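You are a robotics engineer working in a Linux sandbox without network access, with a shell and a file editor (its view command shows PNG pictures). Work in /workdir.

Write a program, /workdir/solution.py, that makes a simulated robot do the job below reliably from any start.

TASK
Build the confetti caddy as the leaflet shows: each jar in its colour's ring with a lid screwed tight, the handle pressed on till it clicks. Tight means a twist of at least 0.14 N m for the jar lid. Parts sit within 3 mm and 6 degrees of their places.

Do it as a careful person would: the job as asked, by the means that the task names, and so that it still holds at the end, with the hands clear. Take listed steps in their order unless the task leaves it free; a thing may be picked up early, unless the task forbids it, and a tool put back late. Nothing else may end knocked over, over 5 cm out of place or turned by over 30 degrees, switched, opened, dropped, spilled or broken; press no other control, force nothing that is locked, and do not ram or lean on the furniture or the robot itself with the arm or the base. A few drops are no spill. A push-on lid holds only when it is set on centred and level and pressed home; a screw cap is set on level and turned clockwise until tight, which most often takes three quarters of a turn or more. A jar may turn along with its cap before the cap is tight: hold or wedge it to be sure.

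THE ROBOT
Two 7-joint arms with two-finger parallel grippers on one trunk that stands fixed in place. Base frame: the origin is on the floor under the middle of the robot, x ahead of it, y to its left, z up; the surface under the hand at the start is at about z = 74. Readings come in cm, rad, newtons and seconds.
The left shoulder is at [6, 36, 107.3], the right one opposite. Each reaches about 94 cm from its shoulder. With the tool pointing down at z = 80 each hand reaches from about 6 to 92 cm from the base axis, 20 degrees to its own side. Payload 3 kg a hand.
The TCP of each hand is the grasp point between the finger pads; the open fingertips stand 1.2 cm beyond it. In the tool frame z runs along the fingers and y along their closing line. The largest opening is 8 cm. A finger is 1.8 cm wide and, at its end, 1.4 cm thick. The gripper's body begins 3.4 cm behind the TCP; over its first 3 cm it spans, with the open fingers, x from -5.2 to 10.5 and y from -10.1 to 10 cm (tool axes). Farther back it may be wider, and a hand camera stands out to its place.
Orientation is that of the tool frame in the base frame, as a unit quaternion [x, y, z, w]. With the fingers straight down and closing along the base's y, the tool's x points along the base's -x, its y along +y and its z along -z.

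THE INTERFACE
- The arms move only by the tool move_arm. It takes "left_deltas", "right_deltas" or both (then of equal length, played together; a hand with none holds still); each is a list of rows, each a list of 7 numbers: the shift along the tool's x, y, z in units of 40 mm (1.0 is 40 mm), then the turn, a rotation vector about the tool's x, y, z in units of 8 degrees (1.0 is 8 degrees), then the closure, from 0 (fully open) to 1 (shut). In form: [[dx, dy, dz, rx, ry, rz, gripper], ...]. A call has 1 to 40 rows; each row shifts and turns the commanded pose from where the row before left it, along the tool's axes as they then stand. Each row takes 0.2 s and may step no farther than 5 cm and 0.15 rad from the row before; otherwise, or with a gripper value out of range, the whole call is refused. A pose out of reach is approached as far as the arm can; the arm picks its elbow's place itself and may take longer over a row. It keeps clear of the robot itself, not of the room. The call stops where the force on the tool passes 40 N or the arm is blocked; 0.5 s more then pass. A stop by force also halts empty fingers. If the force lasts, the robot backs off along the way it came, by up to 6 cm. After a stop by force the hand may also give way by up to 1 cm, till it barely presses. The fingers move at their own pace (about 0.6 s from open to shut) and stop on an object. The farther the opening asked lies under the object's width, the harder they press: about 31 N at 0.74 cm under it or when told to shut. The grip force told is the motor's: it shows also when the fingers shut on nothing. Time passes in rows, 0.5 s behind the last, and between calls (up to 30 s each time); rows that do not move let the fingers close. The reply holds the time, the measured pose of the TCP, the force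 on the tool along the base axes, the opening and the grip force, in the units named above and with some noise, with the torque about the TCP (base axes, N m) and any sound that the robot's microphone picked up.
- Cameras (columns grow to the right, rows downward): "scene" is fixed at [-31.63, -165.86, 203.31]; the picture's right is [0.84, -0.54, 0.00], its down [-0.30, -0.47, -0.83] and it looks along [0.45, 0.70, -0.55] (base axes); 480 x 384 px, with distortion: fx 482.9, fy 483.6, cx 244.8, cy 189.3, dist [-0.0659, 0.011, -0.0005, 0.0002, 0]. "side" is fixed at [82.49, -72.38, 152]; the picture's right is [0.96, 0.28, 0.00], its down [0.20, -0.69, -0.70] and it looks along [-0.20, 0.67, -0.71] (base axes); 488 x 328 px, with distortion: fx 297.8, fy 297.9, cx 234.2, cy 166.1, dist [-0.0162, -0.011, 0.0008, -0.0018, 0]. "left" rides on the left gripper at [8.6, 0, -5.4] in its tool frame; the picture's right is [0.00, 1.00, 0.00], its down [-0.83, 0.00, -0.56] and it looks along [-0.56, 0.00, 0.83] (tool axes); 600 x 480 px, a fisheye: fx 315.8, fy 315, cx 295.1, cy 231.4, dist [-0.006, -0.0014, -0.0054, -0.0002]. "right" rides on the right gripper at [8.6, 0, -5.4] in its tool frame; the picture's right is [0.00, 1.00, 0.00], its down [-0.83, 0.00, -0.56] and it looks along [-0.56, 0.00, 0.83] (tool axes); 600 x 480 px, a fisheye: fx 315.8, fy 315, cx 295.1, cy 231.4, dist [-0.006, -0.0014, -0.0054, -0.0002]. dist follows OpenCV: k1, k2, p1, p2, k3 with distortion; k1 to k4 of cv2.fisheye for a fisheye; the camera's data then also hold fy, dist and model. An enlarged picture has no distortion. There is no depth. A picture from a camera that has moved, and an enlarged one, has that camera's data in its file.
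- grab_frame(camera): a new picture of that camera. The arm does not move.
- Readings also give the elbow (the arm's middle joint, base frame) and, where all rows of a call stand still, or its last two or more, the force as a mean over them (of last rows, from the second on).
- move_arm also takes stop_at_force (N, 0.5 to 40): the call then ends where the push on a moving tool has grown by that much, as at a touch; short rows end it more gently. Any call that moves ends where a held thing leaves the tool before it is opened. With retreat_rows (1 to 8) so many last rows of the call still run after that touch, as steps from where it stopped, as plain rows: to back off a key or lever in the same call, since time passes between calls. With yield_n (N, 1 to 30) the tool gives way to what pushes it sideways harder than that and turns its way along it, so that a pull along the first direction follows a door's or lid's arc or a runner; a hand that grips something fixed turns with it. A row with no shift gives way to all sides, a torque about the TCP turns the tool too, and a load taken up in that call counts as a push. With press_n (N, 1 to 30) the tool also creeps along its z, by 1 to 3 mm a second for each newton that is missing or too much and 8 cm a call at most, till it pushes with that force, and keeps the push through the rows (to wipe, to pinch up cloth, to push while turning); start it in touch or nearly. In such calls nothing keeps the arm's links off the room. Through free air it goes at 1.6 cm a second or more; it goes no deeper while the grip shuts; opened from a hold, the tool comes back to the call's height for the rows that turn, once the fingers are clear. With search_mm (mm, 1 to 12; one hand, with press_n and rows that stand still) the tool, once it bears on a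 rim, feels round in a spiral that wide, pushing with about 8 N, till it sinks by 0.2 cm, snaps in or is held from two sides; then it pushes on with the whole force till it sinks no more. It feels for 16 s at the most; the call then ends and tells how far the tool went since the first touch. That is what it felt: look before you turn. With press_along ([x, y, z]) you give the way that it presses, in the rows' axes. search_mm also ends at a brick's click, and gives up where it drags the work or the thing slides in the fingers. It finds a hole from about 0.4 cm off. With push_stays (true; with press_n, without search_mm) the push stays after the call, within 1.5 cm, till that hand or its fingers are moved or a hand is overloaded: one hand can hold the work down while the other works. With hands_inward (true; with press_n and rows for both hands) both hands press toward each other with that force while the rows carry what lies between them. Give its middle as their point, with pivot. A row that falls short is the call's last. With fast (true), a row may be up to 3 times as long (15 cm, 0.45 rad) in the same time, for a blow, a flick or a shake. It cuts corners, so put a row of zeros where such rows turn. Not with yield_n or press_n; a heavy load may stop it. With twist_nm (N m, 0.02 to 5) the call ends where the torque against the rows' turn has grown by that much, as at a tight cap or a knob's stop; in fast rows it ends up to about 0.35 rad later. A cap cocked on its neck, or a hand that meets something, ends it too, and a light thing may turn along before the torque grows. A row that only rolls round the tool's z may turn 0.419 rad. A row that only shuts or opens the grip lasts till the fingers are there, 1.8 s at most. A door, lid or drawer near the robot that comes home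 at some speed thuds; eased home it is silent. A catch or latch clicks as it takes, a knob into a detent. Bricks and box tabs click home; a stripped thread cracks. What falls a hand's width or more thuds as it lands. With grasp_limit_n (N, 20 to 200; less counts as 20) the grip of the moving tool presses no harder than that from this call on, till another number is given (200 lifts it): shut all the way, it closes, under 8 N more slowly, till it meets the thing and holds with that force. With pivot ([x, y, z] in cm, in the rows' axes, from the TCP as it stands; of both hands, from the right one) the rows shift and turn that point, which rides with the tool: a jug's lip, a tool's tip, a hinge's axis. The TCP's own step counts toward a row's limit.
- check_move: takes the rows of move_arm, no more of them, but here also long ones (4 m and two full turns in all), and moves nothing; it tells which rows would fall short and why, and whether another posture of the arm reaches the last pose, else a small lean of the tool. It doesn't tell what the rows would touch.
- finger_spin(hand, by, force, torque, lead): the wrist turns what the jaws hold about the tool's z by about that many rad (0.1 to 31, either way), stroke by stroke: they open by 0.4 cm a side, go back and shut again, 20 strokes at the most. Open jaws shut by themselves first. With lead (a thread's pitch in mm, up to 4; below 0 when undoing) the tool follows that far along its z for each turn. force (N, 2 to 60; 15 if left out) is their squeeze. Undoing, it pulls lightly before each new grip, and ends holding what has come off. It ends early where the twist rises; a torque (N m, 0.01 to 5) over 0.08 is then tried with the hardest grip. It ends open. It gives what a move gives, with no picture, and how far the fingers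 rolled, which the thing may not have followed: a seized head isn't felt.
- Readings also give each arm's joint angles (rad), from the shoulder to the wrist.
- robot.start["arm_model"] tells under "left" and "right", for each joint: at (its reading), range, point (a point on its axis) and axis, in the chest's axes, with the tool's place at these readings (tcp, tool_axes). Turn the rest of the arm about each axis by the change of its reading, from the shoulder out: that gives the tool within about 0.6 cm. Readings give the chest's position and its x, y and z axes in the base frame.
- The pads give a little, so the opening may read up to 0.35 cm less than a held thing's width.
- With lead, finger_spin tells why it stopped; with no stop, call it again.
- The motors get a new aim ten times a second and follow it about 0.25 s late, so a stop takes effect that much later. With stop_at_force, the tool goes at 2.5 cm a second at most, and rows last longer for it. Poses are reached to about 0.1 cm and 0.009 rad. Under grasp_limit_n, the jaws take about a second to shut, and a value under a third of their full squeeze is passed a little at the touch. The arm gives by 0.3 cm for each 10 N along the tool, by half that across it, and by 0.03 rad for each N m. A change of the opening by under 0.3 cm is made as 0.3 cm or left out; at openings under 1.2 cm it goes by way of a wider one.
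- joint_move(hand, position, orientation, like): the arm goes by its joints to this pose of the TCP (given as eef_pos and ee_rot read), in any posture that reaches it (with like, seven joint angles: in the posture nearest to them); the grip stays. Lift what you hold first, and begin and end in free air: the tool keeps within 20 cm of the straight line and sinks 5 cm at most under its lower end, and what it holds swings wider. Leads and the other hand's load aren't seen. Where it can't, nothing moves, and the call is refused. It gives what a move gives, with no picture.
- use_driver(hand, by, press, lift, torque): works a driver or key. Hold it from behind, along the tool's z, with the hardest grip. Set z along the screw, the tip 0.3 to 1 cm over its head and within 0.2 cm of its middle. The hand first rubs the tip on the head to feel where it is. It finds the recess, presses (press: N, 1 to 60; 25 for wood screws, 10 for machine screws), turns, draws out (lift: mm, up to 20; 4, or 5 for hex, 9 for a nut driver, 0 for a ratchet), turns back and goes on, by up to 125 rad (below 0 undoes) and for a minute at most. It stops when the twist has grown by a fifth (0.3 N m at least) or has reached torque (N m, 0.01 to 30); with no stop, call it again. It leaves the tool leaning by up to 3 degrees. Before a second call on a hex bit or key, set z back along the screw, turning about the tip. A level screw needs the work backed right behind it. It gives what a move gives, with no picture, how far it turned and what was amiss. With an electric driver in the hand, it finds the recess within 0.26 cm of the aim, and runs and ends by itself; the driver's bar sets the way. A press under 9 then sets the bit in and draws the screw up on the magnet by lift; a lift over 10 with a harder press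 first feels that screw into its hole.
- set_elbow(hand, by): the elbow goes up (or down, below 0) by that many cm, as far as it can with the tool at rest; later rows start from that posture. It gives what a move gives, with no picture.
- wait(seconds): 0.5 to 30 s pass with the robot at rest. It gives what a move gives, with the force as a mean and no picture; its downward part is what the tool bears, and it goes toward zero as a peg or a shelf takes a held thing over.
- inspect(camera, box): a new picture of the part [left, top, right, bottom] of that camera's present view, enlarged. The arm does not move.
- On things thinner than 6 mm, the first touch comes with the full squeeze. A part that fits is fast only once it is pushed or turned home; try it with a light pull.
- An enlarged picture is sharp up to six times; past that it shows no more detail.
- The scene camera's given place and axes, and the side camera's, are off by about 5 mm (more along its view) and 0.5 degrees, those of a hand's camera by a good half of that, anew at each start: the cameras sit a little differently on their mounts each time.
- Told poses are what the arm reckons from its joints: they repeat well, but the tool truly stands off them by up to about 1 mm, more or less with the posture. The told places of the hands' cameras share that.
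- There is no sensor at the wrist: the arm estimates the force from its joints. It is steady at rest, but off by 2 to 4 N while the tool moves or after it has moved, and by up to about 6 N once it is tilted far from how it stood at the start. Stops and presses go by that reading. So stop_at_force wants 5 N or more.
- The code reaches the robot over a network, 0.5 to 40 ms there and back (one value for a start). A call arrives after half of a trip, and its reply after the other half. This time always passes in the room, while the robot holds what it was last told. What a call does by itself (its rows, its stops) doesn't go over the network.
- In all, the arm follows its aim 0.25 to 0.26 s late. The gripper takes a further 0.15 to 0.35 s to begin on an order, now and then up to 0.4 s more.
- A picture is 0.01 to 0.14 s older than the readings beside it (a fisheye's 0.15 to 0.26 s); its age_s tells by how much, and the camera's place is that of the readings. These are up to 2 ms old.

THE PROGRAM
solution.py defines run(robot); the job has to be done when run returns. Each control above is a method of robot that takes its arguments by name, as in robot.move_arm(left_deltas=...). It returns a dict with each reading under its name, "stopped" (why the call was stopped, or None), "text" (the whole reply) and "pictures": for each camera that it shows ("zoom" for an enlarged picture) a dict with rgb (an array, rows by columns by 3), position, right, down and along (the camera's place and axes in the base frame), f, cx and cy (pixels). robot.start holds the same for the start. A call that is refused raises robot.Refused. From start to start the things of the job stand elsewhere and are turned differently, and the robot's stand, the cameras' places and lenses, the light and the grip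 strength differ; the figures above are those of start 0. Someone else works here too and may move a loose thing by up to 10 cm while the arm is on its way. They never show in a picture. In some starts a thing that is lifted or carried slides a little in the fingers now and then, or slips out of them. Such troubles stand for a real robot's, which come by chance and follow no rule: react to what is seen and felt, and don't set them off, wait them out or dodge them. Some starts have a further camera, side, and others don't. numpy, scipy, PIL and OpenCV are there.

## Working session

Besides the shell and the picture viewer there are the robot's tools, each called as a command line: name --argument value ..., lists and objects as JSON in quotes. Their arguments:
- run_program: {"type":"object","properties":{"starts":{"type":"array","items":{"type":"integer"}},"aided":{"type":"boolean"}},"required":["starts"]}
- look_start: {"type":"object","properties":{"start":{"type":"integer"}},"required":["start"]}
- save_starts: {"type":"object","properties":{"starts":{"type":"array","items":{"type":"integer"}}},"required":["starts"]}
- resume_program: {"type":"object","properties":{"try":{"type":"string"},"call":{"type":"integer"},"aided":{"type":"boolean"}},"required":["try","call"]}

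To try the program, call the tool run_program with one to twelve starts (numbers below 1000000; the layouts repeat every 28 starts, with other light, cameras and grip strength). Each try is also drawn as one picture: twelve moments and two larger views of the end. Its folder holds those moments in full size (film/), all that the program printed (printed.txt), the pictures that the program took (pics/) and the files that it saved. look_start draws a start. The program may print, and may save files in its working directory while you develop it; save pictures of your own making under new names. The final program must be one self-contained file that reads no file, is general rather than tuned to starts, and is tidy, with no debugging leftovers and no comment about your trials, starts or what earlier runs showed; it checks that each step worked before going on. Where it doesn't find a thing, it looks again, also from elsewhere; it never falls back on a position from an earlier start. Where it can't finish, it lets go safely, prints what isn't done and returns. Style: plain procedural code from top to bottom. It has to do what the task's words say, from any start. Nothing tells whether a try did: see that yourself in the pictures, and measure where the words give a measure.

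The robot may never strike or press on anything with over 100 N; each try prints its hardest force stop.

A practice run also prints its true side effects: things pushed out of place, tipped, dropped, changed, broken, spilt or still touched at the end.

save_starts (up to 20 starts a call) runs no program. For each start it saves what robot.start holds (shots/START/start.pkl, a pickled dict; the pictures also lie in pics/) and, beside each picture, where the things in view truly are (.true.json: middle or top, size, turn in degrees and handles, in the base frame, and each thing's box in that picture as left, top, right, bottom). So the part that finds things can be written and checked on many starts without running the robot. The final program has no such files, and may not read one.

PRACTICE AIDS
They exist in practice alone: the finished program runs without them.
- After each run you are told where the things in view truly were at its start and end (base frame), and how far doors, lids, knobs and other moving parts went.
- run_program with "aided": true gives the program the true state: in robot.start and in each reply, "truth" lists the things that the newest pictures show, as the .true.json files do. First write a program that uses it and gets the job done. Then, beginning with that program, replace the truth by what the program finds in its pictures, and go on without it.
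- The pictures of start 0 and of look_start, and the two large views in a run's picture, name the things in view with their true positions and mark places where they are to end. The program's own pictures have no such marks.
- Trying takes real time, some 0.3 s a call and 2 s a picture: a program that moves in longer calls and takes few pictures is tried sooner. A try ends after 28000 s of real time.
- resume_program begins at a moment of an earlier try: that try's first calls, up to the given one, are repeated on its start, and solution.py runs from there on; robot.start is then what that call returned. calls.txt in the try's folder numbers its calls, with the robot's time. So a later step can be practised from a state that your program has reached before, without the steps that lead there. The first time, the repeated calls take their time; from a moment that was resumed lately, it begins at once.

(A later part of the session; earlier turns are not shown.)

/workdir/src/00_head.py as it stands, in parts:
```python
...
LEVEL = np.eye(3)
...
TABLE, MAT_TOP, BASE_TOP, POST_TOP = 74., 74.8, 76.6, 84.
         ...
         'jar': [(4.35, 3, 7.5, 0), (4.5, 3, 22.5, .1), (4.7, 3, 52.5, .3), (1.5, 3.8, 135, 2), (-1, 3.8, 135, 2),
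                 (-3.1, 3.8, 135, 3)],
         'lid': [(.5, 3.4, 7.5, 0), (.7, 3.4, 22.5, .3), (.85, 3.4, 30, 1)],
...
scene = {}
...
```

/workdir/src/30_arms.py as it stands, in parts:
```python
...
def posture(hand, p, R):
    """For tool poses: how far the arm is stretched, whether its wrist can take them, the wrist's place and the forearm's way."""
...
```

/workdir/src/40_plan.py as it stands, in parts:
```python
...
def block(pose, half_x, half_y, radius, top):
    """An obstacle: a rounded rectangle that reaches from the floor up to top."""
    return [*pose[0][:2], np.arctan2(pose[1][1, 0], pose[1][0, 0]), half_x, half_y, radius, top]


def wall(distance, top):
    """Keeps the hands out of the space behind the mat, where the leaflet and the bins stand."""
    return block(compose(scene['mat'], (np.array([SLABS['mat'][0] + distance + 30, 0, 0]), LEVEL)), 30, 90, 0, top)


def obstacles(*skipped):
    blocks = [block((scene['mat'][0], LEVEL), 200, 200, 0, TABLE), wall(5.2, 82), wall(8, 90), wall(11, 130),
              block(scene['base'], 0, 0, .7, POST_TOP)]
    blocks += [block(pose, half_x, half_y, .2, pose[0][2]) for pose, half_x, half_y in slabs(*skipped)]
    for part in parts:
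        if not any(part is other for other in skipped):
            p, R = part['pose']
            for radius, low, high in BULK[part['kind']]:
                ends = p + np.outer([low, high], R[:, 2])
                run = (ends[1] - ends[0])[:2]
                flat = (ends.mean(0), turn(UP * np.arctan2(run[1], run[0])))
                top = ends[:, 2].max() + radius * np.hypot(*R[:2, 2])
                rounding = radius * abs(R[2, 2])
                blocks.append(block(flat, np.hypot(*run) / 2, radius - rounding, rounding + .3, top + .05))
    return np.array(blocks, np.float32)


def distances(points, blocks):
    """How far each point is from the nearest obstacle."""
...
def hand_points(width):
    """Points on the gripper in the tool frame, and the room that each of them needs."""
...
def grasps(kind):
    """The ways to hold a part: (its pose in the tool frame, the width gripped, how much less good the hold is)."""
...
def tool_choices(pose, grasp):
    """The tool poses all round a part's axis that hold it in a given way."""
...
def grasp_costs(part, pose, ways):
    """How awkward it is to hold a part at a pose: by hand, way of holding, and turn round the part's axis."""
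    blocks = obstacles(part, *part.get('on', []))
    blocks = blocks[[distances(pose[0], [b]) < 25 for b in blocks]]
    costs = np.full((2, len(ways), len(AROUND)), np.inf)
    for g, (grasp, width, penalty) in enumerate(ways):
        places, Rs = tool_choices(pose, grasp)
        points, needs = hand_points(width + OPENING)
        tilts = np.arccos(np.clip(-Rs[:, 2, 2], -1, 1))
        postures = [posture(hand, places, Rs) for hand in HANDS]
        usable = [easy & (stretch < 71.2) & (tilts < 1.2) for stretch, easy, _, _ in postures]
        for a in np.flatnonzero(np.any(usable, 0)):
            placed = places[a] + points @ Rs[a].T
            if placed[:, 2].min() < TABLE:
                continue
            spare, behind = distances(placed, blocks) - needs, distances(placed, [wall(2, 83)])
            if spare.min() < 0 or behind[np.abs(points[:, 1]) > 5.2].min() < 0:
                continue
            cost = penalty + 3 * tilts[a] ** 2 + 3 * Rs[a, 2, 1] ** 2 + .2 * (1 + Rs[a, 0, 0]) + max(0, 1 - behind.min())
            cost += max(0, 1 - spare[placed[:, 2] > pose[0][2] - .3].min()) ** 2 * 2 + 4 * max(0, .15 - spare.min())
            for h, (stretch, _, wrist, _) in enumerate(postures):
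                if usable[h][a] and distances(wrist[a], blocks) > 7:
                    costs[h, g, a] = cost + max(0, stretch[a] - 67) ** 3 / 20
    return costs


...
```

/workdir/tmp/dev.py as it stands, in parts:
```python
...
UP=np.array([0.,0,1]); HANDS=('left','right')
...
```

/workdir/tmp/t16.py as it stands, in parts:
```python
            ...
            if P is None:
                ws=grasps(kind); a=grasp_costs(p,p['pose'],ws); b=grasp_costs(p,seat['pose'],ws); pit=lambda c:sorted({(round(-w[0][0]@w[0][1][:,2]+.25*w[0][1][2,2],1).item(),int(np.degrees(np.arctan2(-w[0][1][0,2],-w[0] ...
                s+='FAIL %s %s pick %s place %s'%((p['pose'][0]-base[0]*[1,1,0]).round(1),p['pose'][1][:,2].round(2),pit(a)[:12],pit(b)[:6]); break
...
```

```bash
cd /workdir && cat >> tmp/dev.py <<'EOF'
def why(part,pose,n=4):
    blocks=obstacles(part,*part.get('on',[])); res=[]
    for grasp,width,pen in grasps(part['kind']):
        P,Rs=tool_choices(pose,grasp); pts,needs=hand_points(width+OPENING)
        for hand in HANDS:
            st,easy,wr,_=posture(hand,P,Rs)
            for a in np.flatnonzero((-Rs[:,2,2]>np.cos(1.2))&(st<74)):
                pl=P[a]+pts@Rs[a].T; sp=distances(pl,blocks)-needs; i=sp.argmin(); be=distances(pl,[wall(2,83)])[abs(pts[:,1])>5.2].min()
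                m=min(sp[i],be,71.2-st[a],0.5 if easy[a] else -1.5,distances(wr[a],blocks)-7)
                res.append((m,hand,grasp,Rs[a],st[a],easy[a],sp[i],pts[i],pl[i],be))
    for m,hand,g,R,st,e,sp,pt,pl,be in sorted(res,key=lambda r:-r[0])[:n]:
        j=np.argmin([distances(pl,[b]) for b in blocks])
        print('   %.2f %s h%.1f tilt %d yaw %d L%.1f easy%d spare %.2f pt %s behind %.1f'%(m,hand,-(g[0]-UP*.25)@g[1][:,2],np.degrees(np.arccos(min(1,-R[2,2]))),np.degrees(np.arctan2(-R[1,0],-R[0,0])),st,e,sp,pt.round(1),be),'obst',(blocks[j,:2]-scene['base'][0][:2]).round(1),blocks[j,6])
EOF
sed -i "s/^                ws=grasps(kind); /                if kind!='handle' or os.environ.get('H'): print(d,name); why(p,p['pose'])\n                ws=grasps(kind); /" tmp/t16.py
(python tmp/t16.py 1 2 3 > tmp/a.txt 2>&1 &  python tmp/t16.py 12 20 24 > tmp/b.txt 2>&1; wait); cat tmp/a.txt tmp/b.txt | grep -v FAIL | cut -c1-200
```

```text
runs/017_start1/ blue jar
   -0.77 right h-3.1 tilt 47 yaw -172 L66.2 easy1 spare -0.29 pt [-0.9 -3.9  1.2] behind -0.8 obst [-3.6  0.5] 74.0
   -1.06 right h-3.1 tilt 54 yaw -168 L66.2 easy1 spare -1.06 pt [-5.2 -1.6 -4.3] behind -0.3 obst [-3.6  0.5] 74.8
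   -1.22 right h-3.1 tilt 22 yaw 0 L66.0 easy1 spare -0.49 pt [-4.1  1.6 -4.3] behind -1.2 obst [48.1  0.5] 82.0
   -1.45 right h-3.1 tilt 40 yaw -175 L66.2 easy1 spare -1.45 pt [10.7 -1.5 -4.5] behind -1.3 obst [50.9  0.5] 90.0
runs/017_start2/ pillar 4
   0.10 left h0.4 tilt 29 yaw 9 L64.1 easy1 spare 0.10 pt [-0.9 -2.8  1.2] behind 18.3 obst [-3.7  0.4] 74.8
   0.10 left h0.4 tilt 37 yaw 9 L66.9 easy1 spare 0.10 pt [-0.9 -2.8  1.2] behind 17.1 obst [-3.7  0.4] 74.8
   -0.02 left h0.4 tilt 44 yaw 9 L69.7 easy1 spare -0.02 pt [-5.2  1.6 -4.3] behind 16.1 obst [-8.  30.5] 76.0
   -0.02 left h0.4 tilt 22 yaw 9 L61.3 easy1 spare -0.02 pt [ 1.6  5.9 -3.4] behind 19.7 obst [-15.3  32. ] 85.25805
runs/017_start3/ blue jar
   -0.35 left h-3.1 tilt 28 yaw 1 L69.5 easy1 spare -0.21 pt [10.7 -1.5 -4.5] behind -0.4 obst [-3.7  0.5] 74.8
   -0.77 left h-1.0 tilt 51 yaw -178 L69.5 easy1 spare -0.42 pt [0.9 3.9 1.2] behind -0.6 obst [48.   0.5] 82.0
   -0.79 left h-1.0 tilt 58 yaw -178 L69.5 easy1 spare -0.43 pt [ -3.1  -3.1 -10.5] behind -0.1 obst [0. 0.] 80.17248
   -0.85 left h-3.1 tilt 53 yaw 175 L70.0 easy1 spare -0.85 pt [-5.2  1.6 -4.3] behind -0.5 obst [-3.7  0.5] 74.8
runs/017_start12/ pillar 4
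   -0.99 right h0.4 tilt 45 yaw -161 L69.3 easy1 spare -0.99 pt [ -1.6 -10.3  -3.4] behind -0.7 obst [-3.7  0.5] 74.8
   -1.47 left h0.4 tilt 45 yaw -161 L72.7 easy1 spare -0.99 pt [ -1.6 -10.3  -3.4] behind -0.7 obst [-3.7  0.5] 74.8
   -1.50 right h0.4 tilt 43 yaw -175 L69.0 easy0 spare -0.39 pt [10.7  1.5 -4.5] behind -0.8 obst [50.8  0.5] 90.0
   -1.55 right h0.4 tilt 38 yaw -164 L69.7 easy1 spare -1.55 pt [10.7  1.5 -4.5] behind -1.1 obst [50.8  0.5] 90.0
runs/017_start20/ gold jar
   -0.14 right h4.7 tilt 52 yaw 45 L71.3 easy1 spare 1.32 pt [-0.5 10.3 -3.4] behind 1.8 obst [ 3.4 -6.2] 85.4038
   -0.14 right h4.7 tilt 52 yaw -135 L71.3 easy1 spare 1.32 pt [  0.5 -10.3  -3.4] behind 1.8 obst [ 3.4 -6.2] 85.4038
   -0.17 right h4.7 tilt 45 yaw 180 L71.4 easy1 spare 0.88 pt [-2.  -8.8 -4.8] behind 6.7 obst [ 3.4 -6.2] 85.4038
   -0.17 right h4.7 tilt 45 yaw 0 L71.4 easy1 spare 0.01 pt [10.7  1.5 -4.5] behind 6.7 obst [-0. -0.] 80.1538
runs/017_start24/ blue jar
   -0.41 right h-3.1 tilt 27 yaw 4 L63.3 easy1 spare -0.41 pt [0.9 3.9 1.2] behind 0.1 obst [-3.7  0.5] 74.0
   -0.49 right h-3.1 tilt 40 yaw -170 L62.5 easy1 spare -0.49 pt [-0.9 -3.9  1.2] behind 1.1 obst [-3.7  0.5] 74.0
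   -0.66 right h-3.1 tilt 15 yaw 0 L62.8 easy1 spare -0.66 pt [-5.2 -1.6 -4.3] behind -0.2 obst [48.   0.5] 82.0
   -0.71 right h-3.1 tilt 21 yaw 2 L64.7 easy1 spare -0.71 pt [-5.2  1.6 -4.3] behind -0.4 obst [48.   0.5] 82.0
```

```bash
cd /workdir && python - <<'EOF'
s=open('src/00_head.py').read()
s=s.replace("(-3.1, 3.8, 135, 3)]","(-3, 3.8, 135, 3), (-3.8, 3.8, 135, 4)]")
open('src/00_head.py','w').write(s)
s=open('src/40_plan.py').read()
s=s.replace("""    blocks = [block((scene['mat'][0], LEVEL), 200, 200, 0, TABLE), wall(5.2, 82), wall(8, 90), wall(11, 130),
              block(scene['base'], 0, 0, .7, POST_TOP)]
""","""    blocks = [block(scene['mat'], 200, 200, 0, TABLE), block(scene['base'], 0, 0, .7, POST_TOP)]
    blocks += [wall(distance, top) for distance, top in ((5.4, 77), (6.7, 82), (8.5, 87), (10.3, 92), (12, 130))]
""")
s=s.replace("""            spare, behind = distances(placed, blocks) - needs, distances(placed, [wall(2, 83)])
            if spare.min() < 0 or behind[np.abs(points[:, 1]) > 5.2].min() < 0:
                continue
            cost = penalty + 3 * tilts[a] ** 2 + 3 * Rs[a, 2, 1] ** 2 + .2 * (1 + Rs[a, 0, 0]) + max(0, 1 - behind.min())
""","""            spare, behind = distances(placed, blocks) - needs, distances(placed, [wall(2, 83)])
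            if spare.min() < 0:
                continue
            cost = penalty + 3 * tilts[a] ** 2 + 3 * Rs[a, 2, 1] ** 2 + .2 * (1 + Rs[a, 0, 0])
            cost += max(0, 1 - behind.min()) + 6 * max(0, .5 - behind[np.abs(points[:, 1]) > 5.2].min())
""")
s=s.replace("stretch < 71.2","stretch < 71.6")
open('src/40_plan.py','w').write(s)
s=open('tmp/dev.py').read()
s=s.replace("def why(part,pose,n=4):","def why(part,pose,n=4,pitch=None):").replace("        P,Rs=tool_choices(pose,grasp);","        if pitch and abs(np.degrees(np.arctan2(-grasp[1][0,2],-grasp[1][2,2]))-pitch)>1: continue\n        P,Rs=tool_choices(pose,grasp);").replace("min(sp[i],be,71.2","min(sp[i],71.6")
s=s.replace("""'obst',""","""'arm %.1f'%(distances(posture(hand,pl-R@pt,R)[2],blocks)-7),'obst',""")
open('tmp/dev.py','w').write(s)
EOF
sed -i "s/print(d,name); why(p,p\['pose'\])/print(d,name); why(p,p['pose']); kind=='pillar' and why(p,seat['pose'],8,-67.5)/" tmp/t16.py
(V=1 python tmp/t16.py 1 2 3 > tmp/a.txt 2>&1 &  V=1 python tmp/t16.py 12 20 24 > tmp/b.txt 2>&1; wait); cat tmp/a.txt tmp/b.txt | cut -c1-170
```

```text
start1/ [69. -4.] 73s blue jar: R 22/0>0/0 35.1 ~89~ L 0/0>0/135 13.3 ~90~ R 52/135>37/120 5.0
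    silver lid: R 16/16>29/-44 4.3 arc20
    handle: FAIL [-7.4 17.9 76.1] [ 1.   -0.02  0.07] pick [] place [(2.9, -67), (2.9, -59), (2.9, -52), (2.9, -45), (2.9, -37), (2.9, -29)]
runs/017_start2/ pillar 4
   0.10 left h0.4 tilt 29 yaw 9 L64.1 easy1 spare 0.10 pt [-0.9 -2.8  1.2] behind 18.3 arm 7.5 obst [-3.7  0.4] 74.8
   0.10 left h0.4 tilt 37 yaw 9 L66.9 easy1 spare 0.10 pt [-0.9 -2.8  1.2] behind 17.1 arm 8.0 obst [-3.7  0.4] 74.8
   -0.02 left h0.4 tilt 44 yaw 9 L69.7 easy1 spare -0.02 pt [-5.2  1.6 -4.3] behind 16.1 arm 8.7 obst [-8.  30.5] 76.0
   -0.02 left h0.4 tilt 22 yaw 9 L61.3 easy1 spare -0.02 pt [ 1.6  5.9 -3.4] behind 19.7 arm 7.1 obst [-15.3  32. ] 85.25805
   -0.21 right h0.4 tilt 67 yaw 150 L71.4 easy1 spare -0.21 pt [-1.   1.4 -0.6] behind 17.2 arm 8.9 obst [-8.3 11.3] 77.94889
   -0.24 right h0.4 tilt 67 yaw 165 L68.5 easy1 spare -0.24 pt [-3.1  0.5 -4.3] behind 20.0 arm 9.8 obst [-8.3 11.3] 77.94889
   -0.38 right h0.4 tilt 67 yaw -179 L66.9 easy1 spare -0.38 pt [-4.1  1.6 -4.3] behind 22.7 arm 10.5 obst [-9.7  8.8] 77.09679
   -0.51 left h0.4 tilt 67 yaw 120 L58.8 easy1 spare -0.51 pt [-0.9  2.8  0.5] behind 12.2 arm 4.1 obst [-8.3 11.3] 77.94889
   -0.58 left h0.4 tilt 67 yaw 105 L61.1 easy1 spare -0.58 pt [-0.9  2.8  1.2] behind 10.3 arm 1.9 obst [-8.3 11.3] 77.94889
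   -0.74 left h0.4 tilt 67 yaw 75 L68.6 easy1 spare -0.74 pt [-5.2 -1.6 -6.8] behind 6.3 arm 3.3 obst [ 5.5 29.5] 76.6
   -0.78 left h0.4 tilt 67 yaw -119 L67.2 easy1 spare -0.78 pt [ 2.   8.8 -7.4] behind 12.1 arm 8.6 obst [ 0. -0.] 84.0
   -0.78 right h0.4 tilt 67 yaw -119 L66.7 easy1 spare -0.78 pt [ 2.   8.8 -7.4] behind 12.1 arm 8.6 obst [ 0. -0.] 84.0
start2/ [79.  0.] 36s pillar 4: FAIL [-12.8  25.9  75.6] [0.99 0.17 0.01] pick [(0.4, 52), (0.4, 59)] place [(0.4, -52), (0.4, -45), (0.4, -37), (0.4, -29), (0.4, -22), (
    pink jar: R 29/29>30/30 3.4
    blue lid: R 22/-45>22/45 3.6 arc7
    silver lid: R 11/-24>22/120 3.0 arc14
    pen: L 29/-45>30/-29 4.3
    handle: FAIL [-9.6  8.9 76.1] [0.48 0.87 0.07] pick [] place [(2.9, -67), (2.9, -59), (2.9, -52), (2.9, -45), (2.9, -37), (2.9, -29)]
start3/ [64. 10.] 60s blue jar: R 21/1>14/0 33.4 ~89~ R 0/0>0/-135 13.3 ~90~ L 45/-135>45/-119 5.0
    handle: R 31/24>52/-59 3.6
runs/017_start12/ pillar 4
   -0.99 right h0.4 tilt 45 yaw -161 L69.3 easy1 spare -0.99 pt [ -1.6 -10.3  -3.4] behind -0.7 arm 2.5 obst [-3.7  0.5] 74.8
   -1.05 right h0.4 tilt 38 yaw -164 L69.7 easy1 spare -1.05 pt [10.7  1.5 -4.5] behind -1.1 arm 1.9 obst [51.3  0.5] 87.0
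   -1.07 left h0.4 tilt 45 yaw -161 L72.7 easy1 spare -0.99 pt [ -1.6 -10.3  -3.4] behind -0.7 arm 0.7 obst [-3.7  0.5] 74.8
   -1.12 right h0.4 tilt 21 yaw 4 L70.6 easy1 spare -1.12 pt [10.7 -1.5 -4.5] behind -2.3 arm 3.2 obst [-0. -0.] 76.571815
   0.11 right h0.4 tilt 67 yaw 135 L66.8 easy1 spare 0.11 pt [-5.2 -1.6 -4.3] behind 14.5 arm 8.0 obst [-3.7  0.5] 74.8
   0.03 right h0.4 tilt 67 yaw -179 L57.8 easy1 spare 0.03 pt [-2.   4.4 -4.8] behind 22.7 arm 9.7 obst [-11.1   5. ] 78.02872
   -0.02 right h0.4 tilt 67 yaw 120 L71.3 easy1 spare -0.02 pt [-5.2 -1.6 -6.8] behind 12.1 arm 3.8 obst [-8.  30.4] 76.0
   -0.12 left h0.4 tilt 67 yaw 90 L56.8 easy1 spare -0.12 pt [-5.2  1.6 -6.8] behind 9.0 arm 3.1 obst [-8.  30.4] 76.0
   -0.13 left h0.4 tilt 67 yaw 105 L53.8 easy1 spare -0.13 pt [-5.2 -0.5 -6.8] behind 10.3 arm 2.9 obst [-8.  30.4] 76.0
   -0.14 right h0.4 tilt 67 yaw 150 L62.8 easy1 spare -0.14 pt [-1.6  7.4 -3.4] behind 17.1 arm 10.7 obst [-11.1   5. ] 78.02872
   -0.14 right h0.4 tilt 67 yaw 165 L59.7 easy1 spare -0.14 pt [-1.6  5.9 -3.4] behind 20.0 arm 9.8 obst [-11.1   5. ] 78.02872
   -0.37 left h0.4 tilt 67 yaw -164 L52.9 easy1 spare -0.37 pt [-5.2  1.6 -9.3] behind 20.0 arm 10.3 obst [-14.    5.1] 77.17587
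start12/ [69. -4.] 44s pillar 4: FAIL [15.8 -2.1 74.8] [ 1.    0.08 -0.02] pick [] place [(0.4, -67), (0.4, -59), (0.4, -52), (0.4, -45), (0.4, -37), (0.4, -29)]
    gold lid: R 16/22>29/-44 4.3 arc19
    handle: R 11/-2>11/-135 8.6 ~86~ L 41/-135>45/0 3.8
start20/ [79. 11.] 51s pink jar: R 0/0>0/0 4.1 ~0~ L 7/0>7/0 0.1
    white jar: R 29/14>29/30 4.0
    gold jar: R 45/180>45/-119 9.2
    pink lid: R 0/89>0/0 8.1 arc11 ~0~ L 0/0>0/-44 1.5 arc21
    blue lid: R 2/30>0/0 6.9 arc14 ~0~ L 15/0>15/-44 2.2 arc12
    green lid: L 14/-74>15/-44 2.9 arc8
    white lid: R 0/0>0/0 4.8 arc11 ~0~ L 0/0>0/-44 0.3 arc21
    gold lid: R 22/-45>22/45 3.0 arc8
    handle: FAIL [-14.9   9.8  76.1] [0.3  0.95 0.07] pick [] place [(2.9, -67), (2.9, -59), (2.9, -52), (2.9, -45), (2.9, -37), (2.9, -29)]
start24/ [64.  5.] 74s pillar 4: L 11/-2>7/-135 23.1 ~90~ R 0/45>0/0 13.7 ~89~ R 22/0>67/-179 7.7
    blue jar: R 15/0>7/0 31.2 ~89~ R 0/0>0/-135 13.3 ~90~ L 52/-135>37/-119 5.0
    handle: R 3/79>4/0 9.6 ~86~ R 48/180>37/0 3.8
```

```bash
cd /workdir && ls && wc -l src/* && cat src/00_head.py src/10_vision.py
```

```text
__pycache__
exp
pics
runs
shots
solution.py
src
start0
tmp
  142 src/00_head.py
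  253 src/10_vision.py
  119 src/20_find.py
  112 src/30_arms.py
  190 src/40_plan.py
  816 total
"""Builds the confetti caddy: pillars, well plate, jars, lids, scoop, pen and handle, in the leaflet's order.

Lengths are in cm, angles in rad unless a name or comment says degrees. A pose is (position, rotation matrix);
a turned part's z axis points to its upper end.
"""
import itertools

import cv2
import numpy as np
from scipy.optimize import least_squares, linear_sum_assignment
from scipy.spatial.transform import Rotation

HANDS = ('left', 'right')
SIDE = {'left': 1, 'right': -1}
OTHER = {'left': 'right', 'right': 'left'}
UP = np.array([0., 0., 1.])
LEVEL = np.eye(3)
DOWN = np.diag([-1., 1., -1.])
SHOULDERS = {'left': np.array([6, 36, 107.3]), 'right': np.array([6, -36, 107.3])}
CAMERA_PLACE = np.array([8.6, 0, -5.4])
CAMERA_AXES = np.array([[0, 1, 0], [-.827, 0, -.562], [-.562, 0, .827]])

TABLE, MAT_TOP, BASE_TOP, POST_TOP = 74., 74.8, 76.6, 84.
SLABS = {'mat': (16.5, 43.5, MAT_TOP), 'base': (6.25, 12.5, BASE_TOP), 'rack': (1.5, 10.5, 76.), 'stand': (1.5, 5, 77.)}
PILLAR_HOLES = [(4.5, -9.8), (4.5, 9.8), (-4.5, -10.7), (-4.5, 10.7)]
TOOL_HOLES = {'pen': (0, -10.6), 'scoop': (0, 10.6)}
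RINGS = {'pink': (3.4, 6.2), 'blue': (3.4, 0), 'green': (3.4, -6.2),
         'white': (-3.4, 6.2), 'gold': (-3.4, 0), 'silver': (-3.4, -6.2)}

# What the cameras see of each turned part: (radius, height) from its lower end to its upper end.
LOOKS = {name: np.array(profile, float) for name, profile in {
    'pillar': [(0, -2.4), (.25, -2.4), (.39, -2.15), (.39, -1.5), (.8, -1.5), (.8, 1.5), (.39, 1.5), (.39, 2.15),
               (.25, 2.4), (0, 2.4)],
    'jar': [(0, -4.28), (1.87, -4.28), (1.9, -3.16), (1.91, 1.44), (1.8, 3.1), (1.37, 3.54), (1.37, 4.13), (0, 4.13)],
    'lid': [(0, -.68), (1.69, -.68), (1.6, .62), (0, .62)],
    'scoop': [(0, -5.2), (.55, -5.2), (.55, 2), (1.05, 2.9), (1.05, 5.2), (.92, 5.2), (.92, 3), (0, 3)],
    'pen': [(0, -5.6), (.58, -5.6), (.58, 3.9), (.5, 3.9), (.1, 5.6), (0, 5.6)],
    'handle': [(0, -2), (.42, -2), (.42, -4), (1.18, -4), (1.18, -2.1), (.85, -1.5), (.85, 1.4), (1.58, 2.1),
               (1.58, 3.5), (1.1, 4), (0, 4)]}.items()}

# Weakens changes of brightness against changes of colour, so that shadows count for less.
SHADELESS = (np.eye(3) - .6 / 3).astype(np.float32)
# Tints (see tint) as they differ from that of the base's wood, and which of them each kind of part shows.
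TINTS = {'mat': (-.3, .49), 'table': (-.11, .15), 'wood': (.03, -.08), 'white': (-.17, .35), 'gold': (.08, -1.15),
         'pink': (.22, .52), 'blue': (-.5, .9), 'green': (-.7, -.1), 'orange': (.55, -1.3), 'purple': (.6, 1.3)}
STOCK = [('scoop', ('orange',), 1), ('pen', ('purple',), 1), ('jar', ('pink',), 1), ('jar', ('blue',), 1),
         ('jar', ('green',), 1), ('jar', ('gold', 'wood'), 1), ('jar', ('white',), 2), ('lid', ('white',), 6),
         ('handle', ('wood',), 1), ('pillar', ('wood',), 4)]
LENGTHS = {'pillar': 4.8, 'jar': 8.8, 'lid': 1.4, 'scoop': 10.4, 'pen': 11.2, 'handle': 8.2}


# The room that each part takes, as cylinders: (radius, from height, to height).
BULK = {'pillar': [(.8, -1.5, 1.5), (.39, -2.4, 2.4)], 'jar': [(1.9, -4.4, 3.1), (1.7, 3.1, 3.3), (1.5, 3.3, 4.4)],
        'lid': [(1.7, -.7, .7)], 'scoop': [(.55, -5.2, 2.4), (1.05, 2.9, 5.2)], 'pen': [(.58, -5.6, 5.6)],
        'handle': [(1.18, -4, -2), (.85, -2, 1.8), (1.58, 2, 3.6), (1.2, 3.6, 4)], 'plate': [(1.1, 0, 2.2)]}
# Where each part can be gripped: (height of the pads' middle, width, steepest slant in degrees, cost).
GRIPS = {'pillar': [(.85, 1.6, 30, 0), (.4, 1.6, 135, .3)],
         'jar': [(4.35, 3, 7.5, 0), (4.5, 3, 22.5, .1), (4.7, 3, 52.5, .3), (1.5, 3.8, 135, 2), (-1, 3.8, 135, 2),
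                 (-3, 3.8, 135, 3), (-3.8, 3.8, 135, 4)],
         'lid': [(.5, 3.4, 7.5, 0), (.7, 3.4, 22.5, .3), (.85, 3.4, 30, 1)],
         'scoop': [(4.2, 2.1, 112.5, 0)], 'pen': [(3, 1.16, 112.5, 0), (3.6, 1.16, 45, .5)],
         'handle': [(2.9, 3.16, 135, 0), (0, 1.7, 135, .5), (-3, 2.36, 135, 1.5)],
         'plate': [(1.3, 2.2, 7.5, 0), (1.55, 2.2, 30, .2)]}
LYING = {'pillar': 90, 'jar': 90, 'handle': 86, 'scoop': 86, 'pen': 90}
AROUND = np.arange(24) * np.pi / 12
OPENING = 1.2
REGRASP = 4

# The seats, in the leaflet's order: (what fits, place on the base, height of the seated part, depth, what marks it).
SEATS = {**{f'pillar {i + 1}': (('pillar',), place, 78.1, .9, 'pin hole') for i, place in enumerate(PILLAR_HOLES)},
         'well plate': (('plate',), (0, 0), 80.2, 4.4, 'post'),
         **{f'{colour} jar': (('jar',), place, 81., 3.7, 'ring') for colour, place in RINGS.items()},
         **{f'{colour} lid': (('lid',), place, 85.5, .7, 'jar') for colour, place in RINGS.items()},
         'pen': (('pen', 'scoop'), TOOL_HOLES['pen'], 81.2, 4.6, 'tool hole'),
         'scoop': (('scoop', 'pen'), TOOL_HOLES['scoop'], 80.8, 4.6, 'tool hole'),
         'handle': (('handle',), (0, 0), 86.4, 1.6, 'post')}

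mounts = {hand: np.zeros(6) for hand in HANDS}
readings = {}
scene = {}
parts = []
loads = {}
closures = {hand: 0. for hand in HANDS}


class Trouble(Exception):
    """Something is not as it should be; the job goes on after a new look at everything."""


# ---------------------------------------------------------------- geometry

def unit(v):
    return v / (np.linalg.norm(v, axis=-1, keepdims=True) + 1e-12)


def turn(vector):
    return Rotation.from_rotvec(vector).as_matrix()


def compose(a, b):
    return a[0] + a[1] @ b[0], a[1] @ b[1]


def invert(pose):
    return -pose[1].T @ pose[0], pose[1].T


def heading(angle):
    return np.array([np.cos(angle), np.sin(angle), 0])


def tipped(tilt, bearing):
    """The rotation that leans the upward axis by tilt toward a bearing."""
    return turn(tilt * np.cross(UP, heading(bearing)))


def swing(start, end):
    """The shortest turn from one direction to another, as a rotation vector."""
    return unit(np.cross(start, end)) * np.arccos(np.clip(start @ end, -1, 1))


def tilt_of(pose):
    return np.arccos(np.clip(pose[1][2, 2], -1, 1))


def hand_boxes(width):
    """The gripper as boxes (lowest corner, highest corner) in the tool frame; the first six are the fingers."""
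    fingers = [(.9, 1.4, -.65, 1.15), (1, 2, -1.6, -.65), (1.05, 2.6, -3.4, -1.6)]
    boxes = [[(-x, min(s * width / 2, s * (width / 2 + thick)), low), (x, max(s * width / 2, s * (width / 2 + thick)), high)]
             for x, thick, low, high in fingers for s in (-1, 1)]
    boxes += [[(-1.6, -10.3, -4.8), (1.6, 10.3, -3.4)], [(-2, -10.3, -11.3), (2, 10.3, -4.8)],
              [(-5.2, -1.6, -10.5), (-2, 1.6, -4.3)], [(7.3, -1.5, -8.3), (10.7, 1.5, -4.5)],
              [(2, -1, -10), (7.5, 1, -6.5)]]
    return np.array(boxes, float)


def box_points(low, high, spacing):
    axes = [np.linspace(a, b, int((b - a) / spacing) + 2) for a, b in zip(low, high)]
    points = np.stack(np.meshgrid(*axes), -1).reshape(-1, 3)
    return points[((points == low) | (points == high)).any(1)]


# ---------------------------------------------------------------- pictures and model edges

def make_view(picture, hand, width):
    """A hand camera's picture with its geometry; what the gripper hides is blanked."""
    view = dict(hand=hand, told_eye=np.array(picture['position'], float), rgb=picture['rgb'].astype(np.float32),
                told_axes=np.array([picture[k] for k in ('right', 'down', 'along')], float),
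                f=(picture['f'], picture.get('fy', picture['f'])), middle=(picture['cx'], picture['cy']),
                fisheye=picture['dist'] if picture.get('model') == 'fisheye' else None, fields={})
    apply_mount(view)
    hidden = (picture['rgb'].max(2) == 0).astype(np.uint8) * bool(view['fisheye'])
    hidden = cv2.dilate(cv2.morphologyEx(hidden, cv2.MORPH_OPEN, np.ones((9, 9))), np.ones((9, 9)))
    palm = [[(-1.6, y, -4.8), (1.6, y + 2, -3.4)] for y in range(-10, 10, 2)]
    for low, high in [*hand_boxes(width)[:6], *np.array(palm)]:
        corners = view['told_eye'] + (box_points(low, high, 9) - CAMERA_PLACE) @ CAMERA_AXES.T @ view['told_axes']
        cv2.fillConvexPoly(hidden, cv2.convexHull(np.clip(project(view, corners), -2e4, 2e4).astype(np.int32)), 1)
    view['smooth'] = cv2.GaussianBlur(view['rgb'], (0, 0), .7 if view['fisheye'] else 1.2)
    view['smooth'][hidden > 0] = np.nan
    return view


def apply_mount(view):
    """Corrects the told camera pose by the measured error of the camera's mount."""
    error = mounts[view['hand']]
    view['eye'] = view['told_eye'] + error[:3] @ view['told_axes']
    view['axes'] = turn(error[3:]).T @ view['told_axes']


def project(view, points):
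    q = (points - view['eye']).astype(np.float32) @ view['axes'].T.astype(np.float32)
    x, y, z = q[..., 0], q[..., 1], q[..., 2]
    if view['fisheye']:
        k1, k2, k3, k4 = view['fisheye']
        r = np.sqrt(x * x + y * y) + 1e-6
        t = np.minimum(np.arctan2(r, z), 1.3)
        s = t * t
        scale = t * (1 + s * (k1 + s * (k2 + s * (k3 + s * k4)))) / r
    else:
        scale = 1 / np.maximum(z, .01)
    return np.stack([x * scale * view['f'][0] + view['middle'][0], y * scale * view['f'][1] + view['middle'][1]], -1)


def sample(image, pixels, outside=np.nan):
    flat = pixels.reshape(-1, 2).astype(np.float32)
    padded = np.resize(flat, (len(flat) // 1000 + 1, 1000, 2))
    values = cv2.remap(image, padded, None, cv2.INTER_LINEAR, borderValue=(outside,) * 4)
    return values.reshape(-1, *image.shape[2:])[:len(flat)].reshape(*pixels.shape[:-1], *image.shape[2:])


def circle_edges(x, y, z, radius, count=24):
    a = np.arange(count) * 2 * np.pi / count
    out = np.stack([np.cos(a), np.sin(a), 0 * a], 1)
    return np.hstack([[x, y, z] + radius * out, np.cross(UP, out)])


def rectangle_edges(half_x, half_y, z):
    along_y = [[s * half_x, y, z, 0, 1, 0] for s in (-1, 1) for y in np.linspace(-.9, .9, 16) * half_y]
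    along_x = [[x, s * half_y, z, 1, 0, 0] for s in (-1, 1) for x in np.linspace(-.8, .8, 8) * half_x]
    return np.array(along_y + along_x, float)


HOLE_EDGES = ([circle_edges(x, y, 0, .42) for x, y in PILLAR_HOLES]
              + [circle_edges(x, y, 0, .65) for x, y in TOOL_HOLES.values()])
FLAT_EDGES = {name: rectangle_edges(x, y, 0) for name, (x, y, _) in SLABS.items()}
FLAT_EDGES['base'] = np.vstack([FLAT_EDGES['base'], *HOLE_EDGES])
FLAT_EDGES['plate'] = np.vstack([circle_edges(x, y, 0, r) for x, y in RINGS.values() for r in (2.04, 2.75)])


def radius_at(profile, heights):
    outer = profile[np.argmin(profile[:, 1]):np.argmax(profile[:, 1]) + 2]
    return np.interp(heights, np.maximum.accumulate(outer[:, 1]) + np.arange(len(outer)) * 1e-6, outer[:, 0], 0, 0)


def turned_edges(kind, eye, spacing):
    """The outline and the sharp rims that an eye sees of a turned shape, as points and tangents."""
    profile = LOOKS[kind]
    far, bearing = np.hypot(eye[0], eye[1]) + 1e-6, np.arctan2(eye[1], eye[0])
    steps = np.diff(profile, axis=0)
    normals = unit(steps[:, ::-1] * [1, -1])
    facing = lambda i, j, a: normals[i, 0] * (far * np.cos(a) - profile[j, 0]) + normals[i, 1] * (eye[2] - profile[j, 1]) > 0
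    found = []
    for i, ((r, h), step, (out, up)) in enumerate(zip(profile, steps, normals)):
        length = np.linalg.norm(step)
        cosine = (r * out - up * (eye[2] - h)) / (out * far) if out > .01 else 2
        if abs(cosine) < 1:
            count = int(length * np.hypot(far, (eye[2] - h) * .5) / np.hypot(far, eye[2] - h) / spacing + .5)
            found += [[r + step[0] * t, h + step[1] * t, side * np.arccos(cosine), step[0] / length, step[1] / length, 0]
                      for t in (np.arange(count) + .5) / max(count, 1) for side in (-1, 1)]
        if i and r > 0:
            a = np.linspace(-np.pi, np.pi, max(8, int(2 * np.pi * r / spacing)), endpoint=False) + .1
            before, after = facing(i - 1, i, a), facing(i, i, a)
            convex = steps[i - 1, 0] * step[1] - steps[i - 1, 1] * step[0] > 0
            crease = before & after & (kind == 'jar' or normals[i - 1] @ normals[i] < .3)
            found += [[r, h, x, 0, 0, 1] for x in a[crease | (convex & (before != after))]]
    r, h, a, t_out, t_up, t_round = np.array(found).T[..., None]
    out = np.hstack([np.cos(a + bearing), np.sin(a + bearing), 0 * a])
    points = r * out + h * UP
    ray = points[:, None] + unit(eye - points)[:, None] * np.geomspace(.15, 9, 24)[:, None]
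    inside = np.hypot(ray[..., 0], ray[..., 1]) < radius_at(profile, ray[..., 2]) - .03
    return np.hstack([points, t_out * out + t_up * UP + t_round * np.cross(UP, out)])[~inside.any(1)]


def edges(kind, pose, eye, spacing=.25):
    p, R = pose
    local = FLAT_EDGES[kind] if kind in FLAT_EDGES else turned_edges(kind, (eye - p) @ R, spacing)
    return p + local[:, :3] @ R.T, local[:, 3:] @ R.T


def edge_offsets(view, points, tangents, span):
    """How far the nearest strong edge of the picture lies from each model edge, in which direction, and its weight."""
    across = unit(np.cross(points - view['eye'], tangents))
    pixel = np.linalg.norm(points - view['eye'], axis=1) / view['f'][0]
    reach = np.maximum(span, 2.5 * pixel)
    t = np.linspace(-1, 1, 33)
    line = points[:, None] + (reach[:, None] * t)[..., None] * across[:, None]
    step = (np.maximum(pixel, span / 16)[:, None] * across)[:, None]
    slide = (np.maximum(1.5 * pixel, .05)[:, None] * tangents)[:, None]
    read = lambda shift: sample(view['smooth'], project(view, line + shift))
    change = np.linalg.norm(sum(read(k * slide + step) - read(k * slide - step) for k in (-1, 0, 1)) @ SHADELESS, axis=2) / 3
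    change = np.where(np.isfinite(change).all(1, keepdims=True), change, 0)
    peak = (change[:, 1:-1] >= change[:, :-2]) & (change[:, 1:-1] > change[:, 2:])
    merit = peak * np.sqrt(change[:, 1:-1]) * (1 - .5 * t[1:-1] ** 2)
    i, n = merit.argmax(1) + 1, np.arange(len(points))
    a, b, c = change[n, i - 1], change[n, i], change[n, i + 1]
    offset = reach * (t[i] + np.clip((a - c) / (2 * np.minimum(a - 2 * b + c, -1e-6)), -.5, .5) / 16)
    faint = 3 + .06 * np.nan_to_num(read(0)[n, i]).mean(1)
    weight = (merit.max(1) > 0) * b ** 2 / (b ** 2 + faint ** 2) / (1 + (2 * offset / reach) ** 2) ** 2
    return offset, across, weight / (8 * np.hypot(.5 * pixel, .02) ** 2)


def fit(kind, pose, views, freedom, span=.4, frame=LEVEL):
    """Fits a pose to the pictures. freedom: the expected error in shift and turn along the frame's axes."""
    p, R = pose
    basis = np.kron(np.eye(2), frame) * freedom
    state = np.zeros(6)
    for reach in [span, span, *np.geomspace(span, .1, 7)]:
        normal, target = np.eye(6), -state
        for view in views:
            points, tangents = edges(kind, (p, R), view['eye'])
            offset, across, weight = edge_offsets(view, points, tangents, reach)
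            rows = np.hstack([across, np.cross(points - p, across)]) @ basis
            normal, target = normal + (rows.T * weight) @ rows, target + (rows.T * weight) @ offset
        state = state + np.linalg.solve(normal, target)
        change = basis @ state
        p, R = pose[0] + change[:3], turn(change[3:]) @ pose[1]
    return p, R


def edge_field(view, blur):
    """The direction of the picture's edges as a doubled angle; its length is near 1 on a clear edge."""
    blur = round(max(blur, 1.) * 2) / 2
    if blur not in view['fields']:
        smooth = cv2.GaussianBlur(np.log(view['rgb'] + 10) @ SHADELESS, (0, 0), blur)
        gx, gy = (cv2.Sobel(smooth, -1, *order, scale=blur / 8) for order in ((1, 0), (0, 1)))
        xx, yy, xy = (gx * gx).sum(2), (gy * gy).sum(2), (gx * gy).sum(2)
        field = np.dstack([xx - yy, 2 * xy]) / (xx + yy + .03 ** 2)[..., None]
        view['fields'][blur] = field * np.isfinite(view['smooth'][..., :1])
    return view['fields'][blur]


def edge_scores(view, kind, R, centres, blur):
    """How well the picture's edges match the part at each of some neighbouring places (1 at best)."""
    middle = centres.mean(0)
    points, tangents = edges(kind, (middle, R), view['eye'], .3 + 1.5 * blur)
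    du, dv = unit(project(view, points + .1 * tangents) - project(view, points)).T
    field = edge_field(view, blur * view['f'][0] / np.linalg.norm(middle - view['eye']))
    found = sample(field, project(view, centres[:, None] + (points - middle)), 0)
    return (found[..., 0] @ (dv * dv - du * du) - found[..., 1] @ (2 * du * dv)) / len(points)


def match(kind, pose, views):
    """How well the edges of a part at this pose show in the pictures: near 0 by chance, 1 at best."""
    total = seen = 0
    for view in views:
        points, _ = edges(kind, pose, view['eye'])
        seen += np.isfinite(sample(view['smooth'], project(view, points))[:, 0]).mean()
        total += edge_scores(view, kind, pose[1], pose[0][None], .07)[0]
    return total / max(seen, .4 * min(len(views), 3), .4)


def flat_grid(middle, half_x, half_y, step):
    xs, ys = (np.arange(-int(half / step), int(half / step) + 1) * step for half in (half_x, half_y))
    return middle + np.stack(np.broadcast_arrays(xs[:, None], ys, 0), -1)


def lock_on(kind, pose, views, reach, step=.12, turns=(LEVEL,)):
    """Shifts a pose sideways, by reach at most, and turns it to where its edges match the pictures best."""
    centres = flat_grid(pose[0], reach, reach, step).reshape(-1, 3)
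    scores = np.array([sum(edge_scores(view, kind, R @ pose[1], centres, step) for view in views) for R in turns])
    which, where = np.unravel_index(scores.argmax(), scores.shape)
    return centres[where], turns[which] @ pose[1]


def tint(rgb):
    """Colour without brightness: log(red / green) and log(blue / green)."""
    logs = np.log(rgb + 3)
    return logs[..., ::2] - logs[..., 1:2]


def middle_value(values):
    """The median over the first axis, leaving out what is not seen."""
    ordered, count = np.sort(values, 0), np.isfinite(values).sum(0, keepdims=True)
    return np.take_along_axis(ordered, count // 2, 0)[0]


def find_slab(name, views, middle, half_x, half_y, yaws):
    """Finds the blue mat on the wooden table, or a wooden slab on the mat, by its size."""
    size_x, size_y, top = SLABS[name]
    step, best = .25, (-np.inf, None)
    for yaw in yaws:
        places = flat_grid(0, half_x + 3, half_y + 3, step) @ turn(UP * yaw).T + [*middle[:2], top]
        colours = [tint(sample(view['smooth'], project(view, places))) for view in views]
        warmth = middle_value(np.array([c[..., 0] - c[..., 1] for c in colours]))
        neutral = np.nanpercentile(warmth, [10, 90]).mean()
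        warm = np.nan_to_num(np.clip((warmth - neutral) * 4, -1, 1)) * (-1 if name == 'mat' else 1)
        sizes = [(int(2 * (size_y + m) / step) | 1, int(2 * (size_x + m) / step) | 1) for m in (-1.5, 0, 1.5)]
        core, slab, around = (cv2.boxFilter(warm, -1, size, normalize=False, borderType=cv2.BORDER_CONSTANT) for size in sizes)
        areas = np.diff(np.prod(sizes, 1))
        score = ((slab - core) / areas[0] - (around - slab) / areas[1]) / 2
        if score.max() > best[0]:
            best = score.max(), (places.reshape(-1, 3)[score.argmax()], turn(UP * yaw))
    return best[1], best[0]


def calibrate(views, base):
    """Finds the base's pose and the mount errors of both hand cameras from views of the base's holes."""
    holes = np.array([(x, y, 0) for x, y in [*PILLAR_HOLES, *TOOL_HOLES.values()]], float)
    sights = []
    for view in views:
        seen = np.isfinite(sample(view['smooth'], project(view, base[0] + holes @ base[1].T))[:, 0])
        if seen.sum() >= 4:
            pose = lock_on('base', base, [view], 2, .2, turn(np.arange(-.1, .11, .02)[:, None] * UP))
            pose = fit('base', pose, [view], [.5, .5, .5, .01, .01, .02], .35)
            if match('base', pose, [view]) > .6:
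                sights.append((view, holes[seen], (pose[0] + holes[seen] @ pose[1].T - view['eye']) @ view['axes'].T))
    spread = np.array(([.3] * 3 + [.007] * 3) * 2 + [3, 3, .03, .1])

    def misfit(x):
        errors = [x / spread]
        for view, local, sight in sights:
            mount = x[6 * HANDS.index(view['hand']):][:6]
            places = base[0] + x[12:15] + local @ (turn(UP * x[15]) @ base[1]).T
            expected = ((places - view['told_eye']) @ view['told_axes'].T - mount[:3]) @ turn(mount[3:])
            errors.append(np.cross(unit(sight), expected).ravel() / (.12 if view['fisheye'] else .08))
        return np.concatenate(errors)

    x = least_squares(misfit, np.zeros(16), x_scale=spread, loss='soft_l1', f_scale=2).x
    mounts.update(left=x[:6], right=x[6:12])
    for view in views:
        apply_mount(view)
    counts = [sum(view['hand'] == hand for view, _, _ in sights) for hand in HANDS]
    return (base[0] + x[12:15], turn(UP * x[15]) @ base[1]), min(counts)
```

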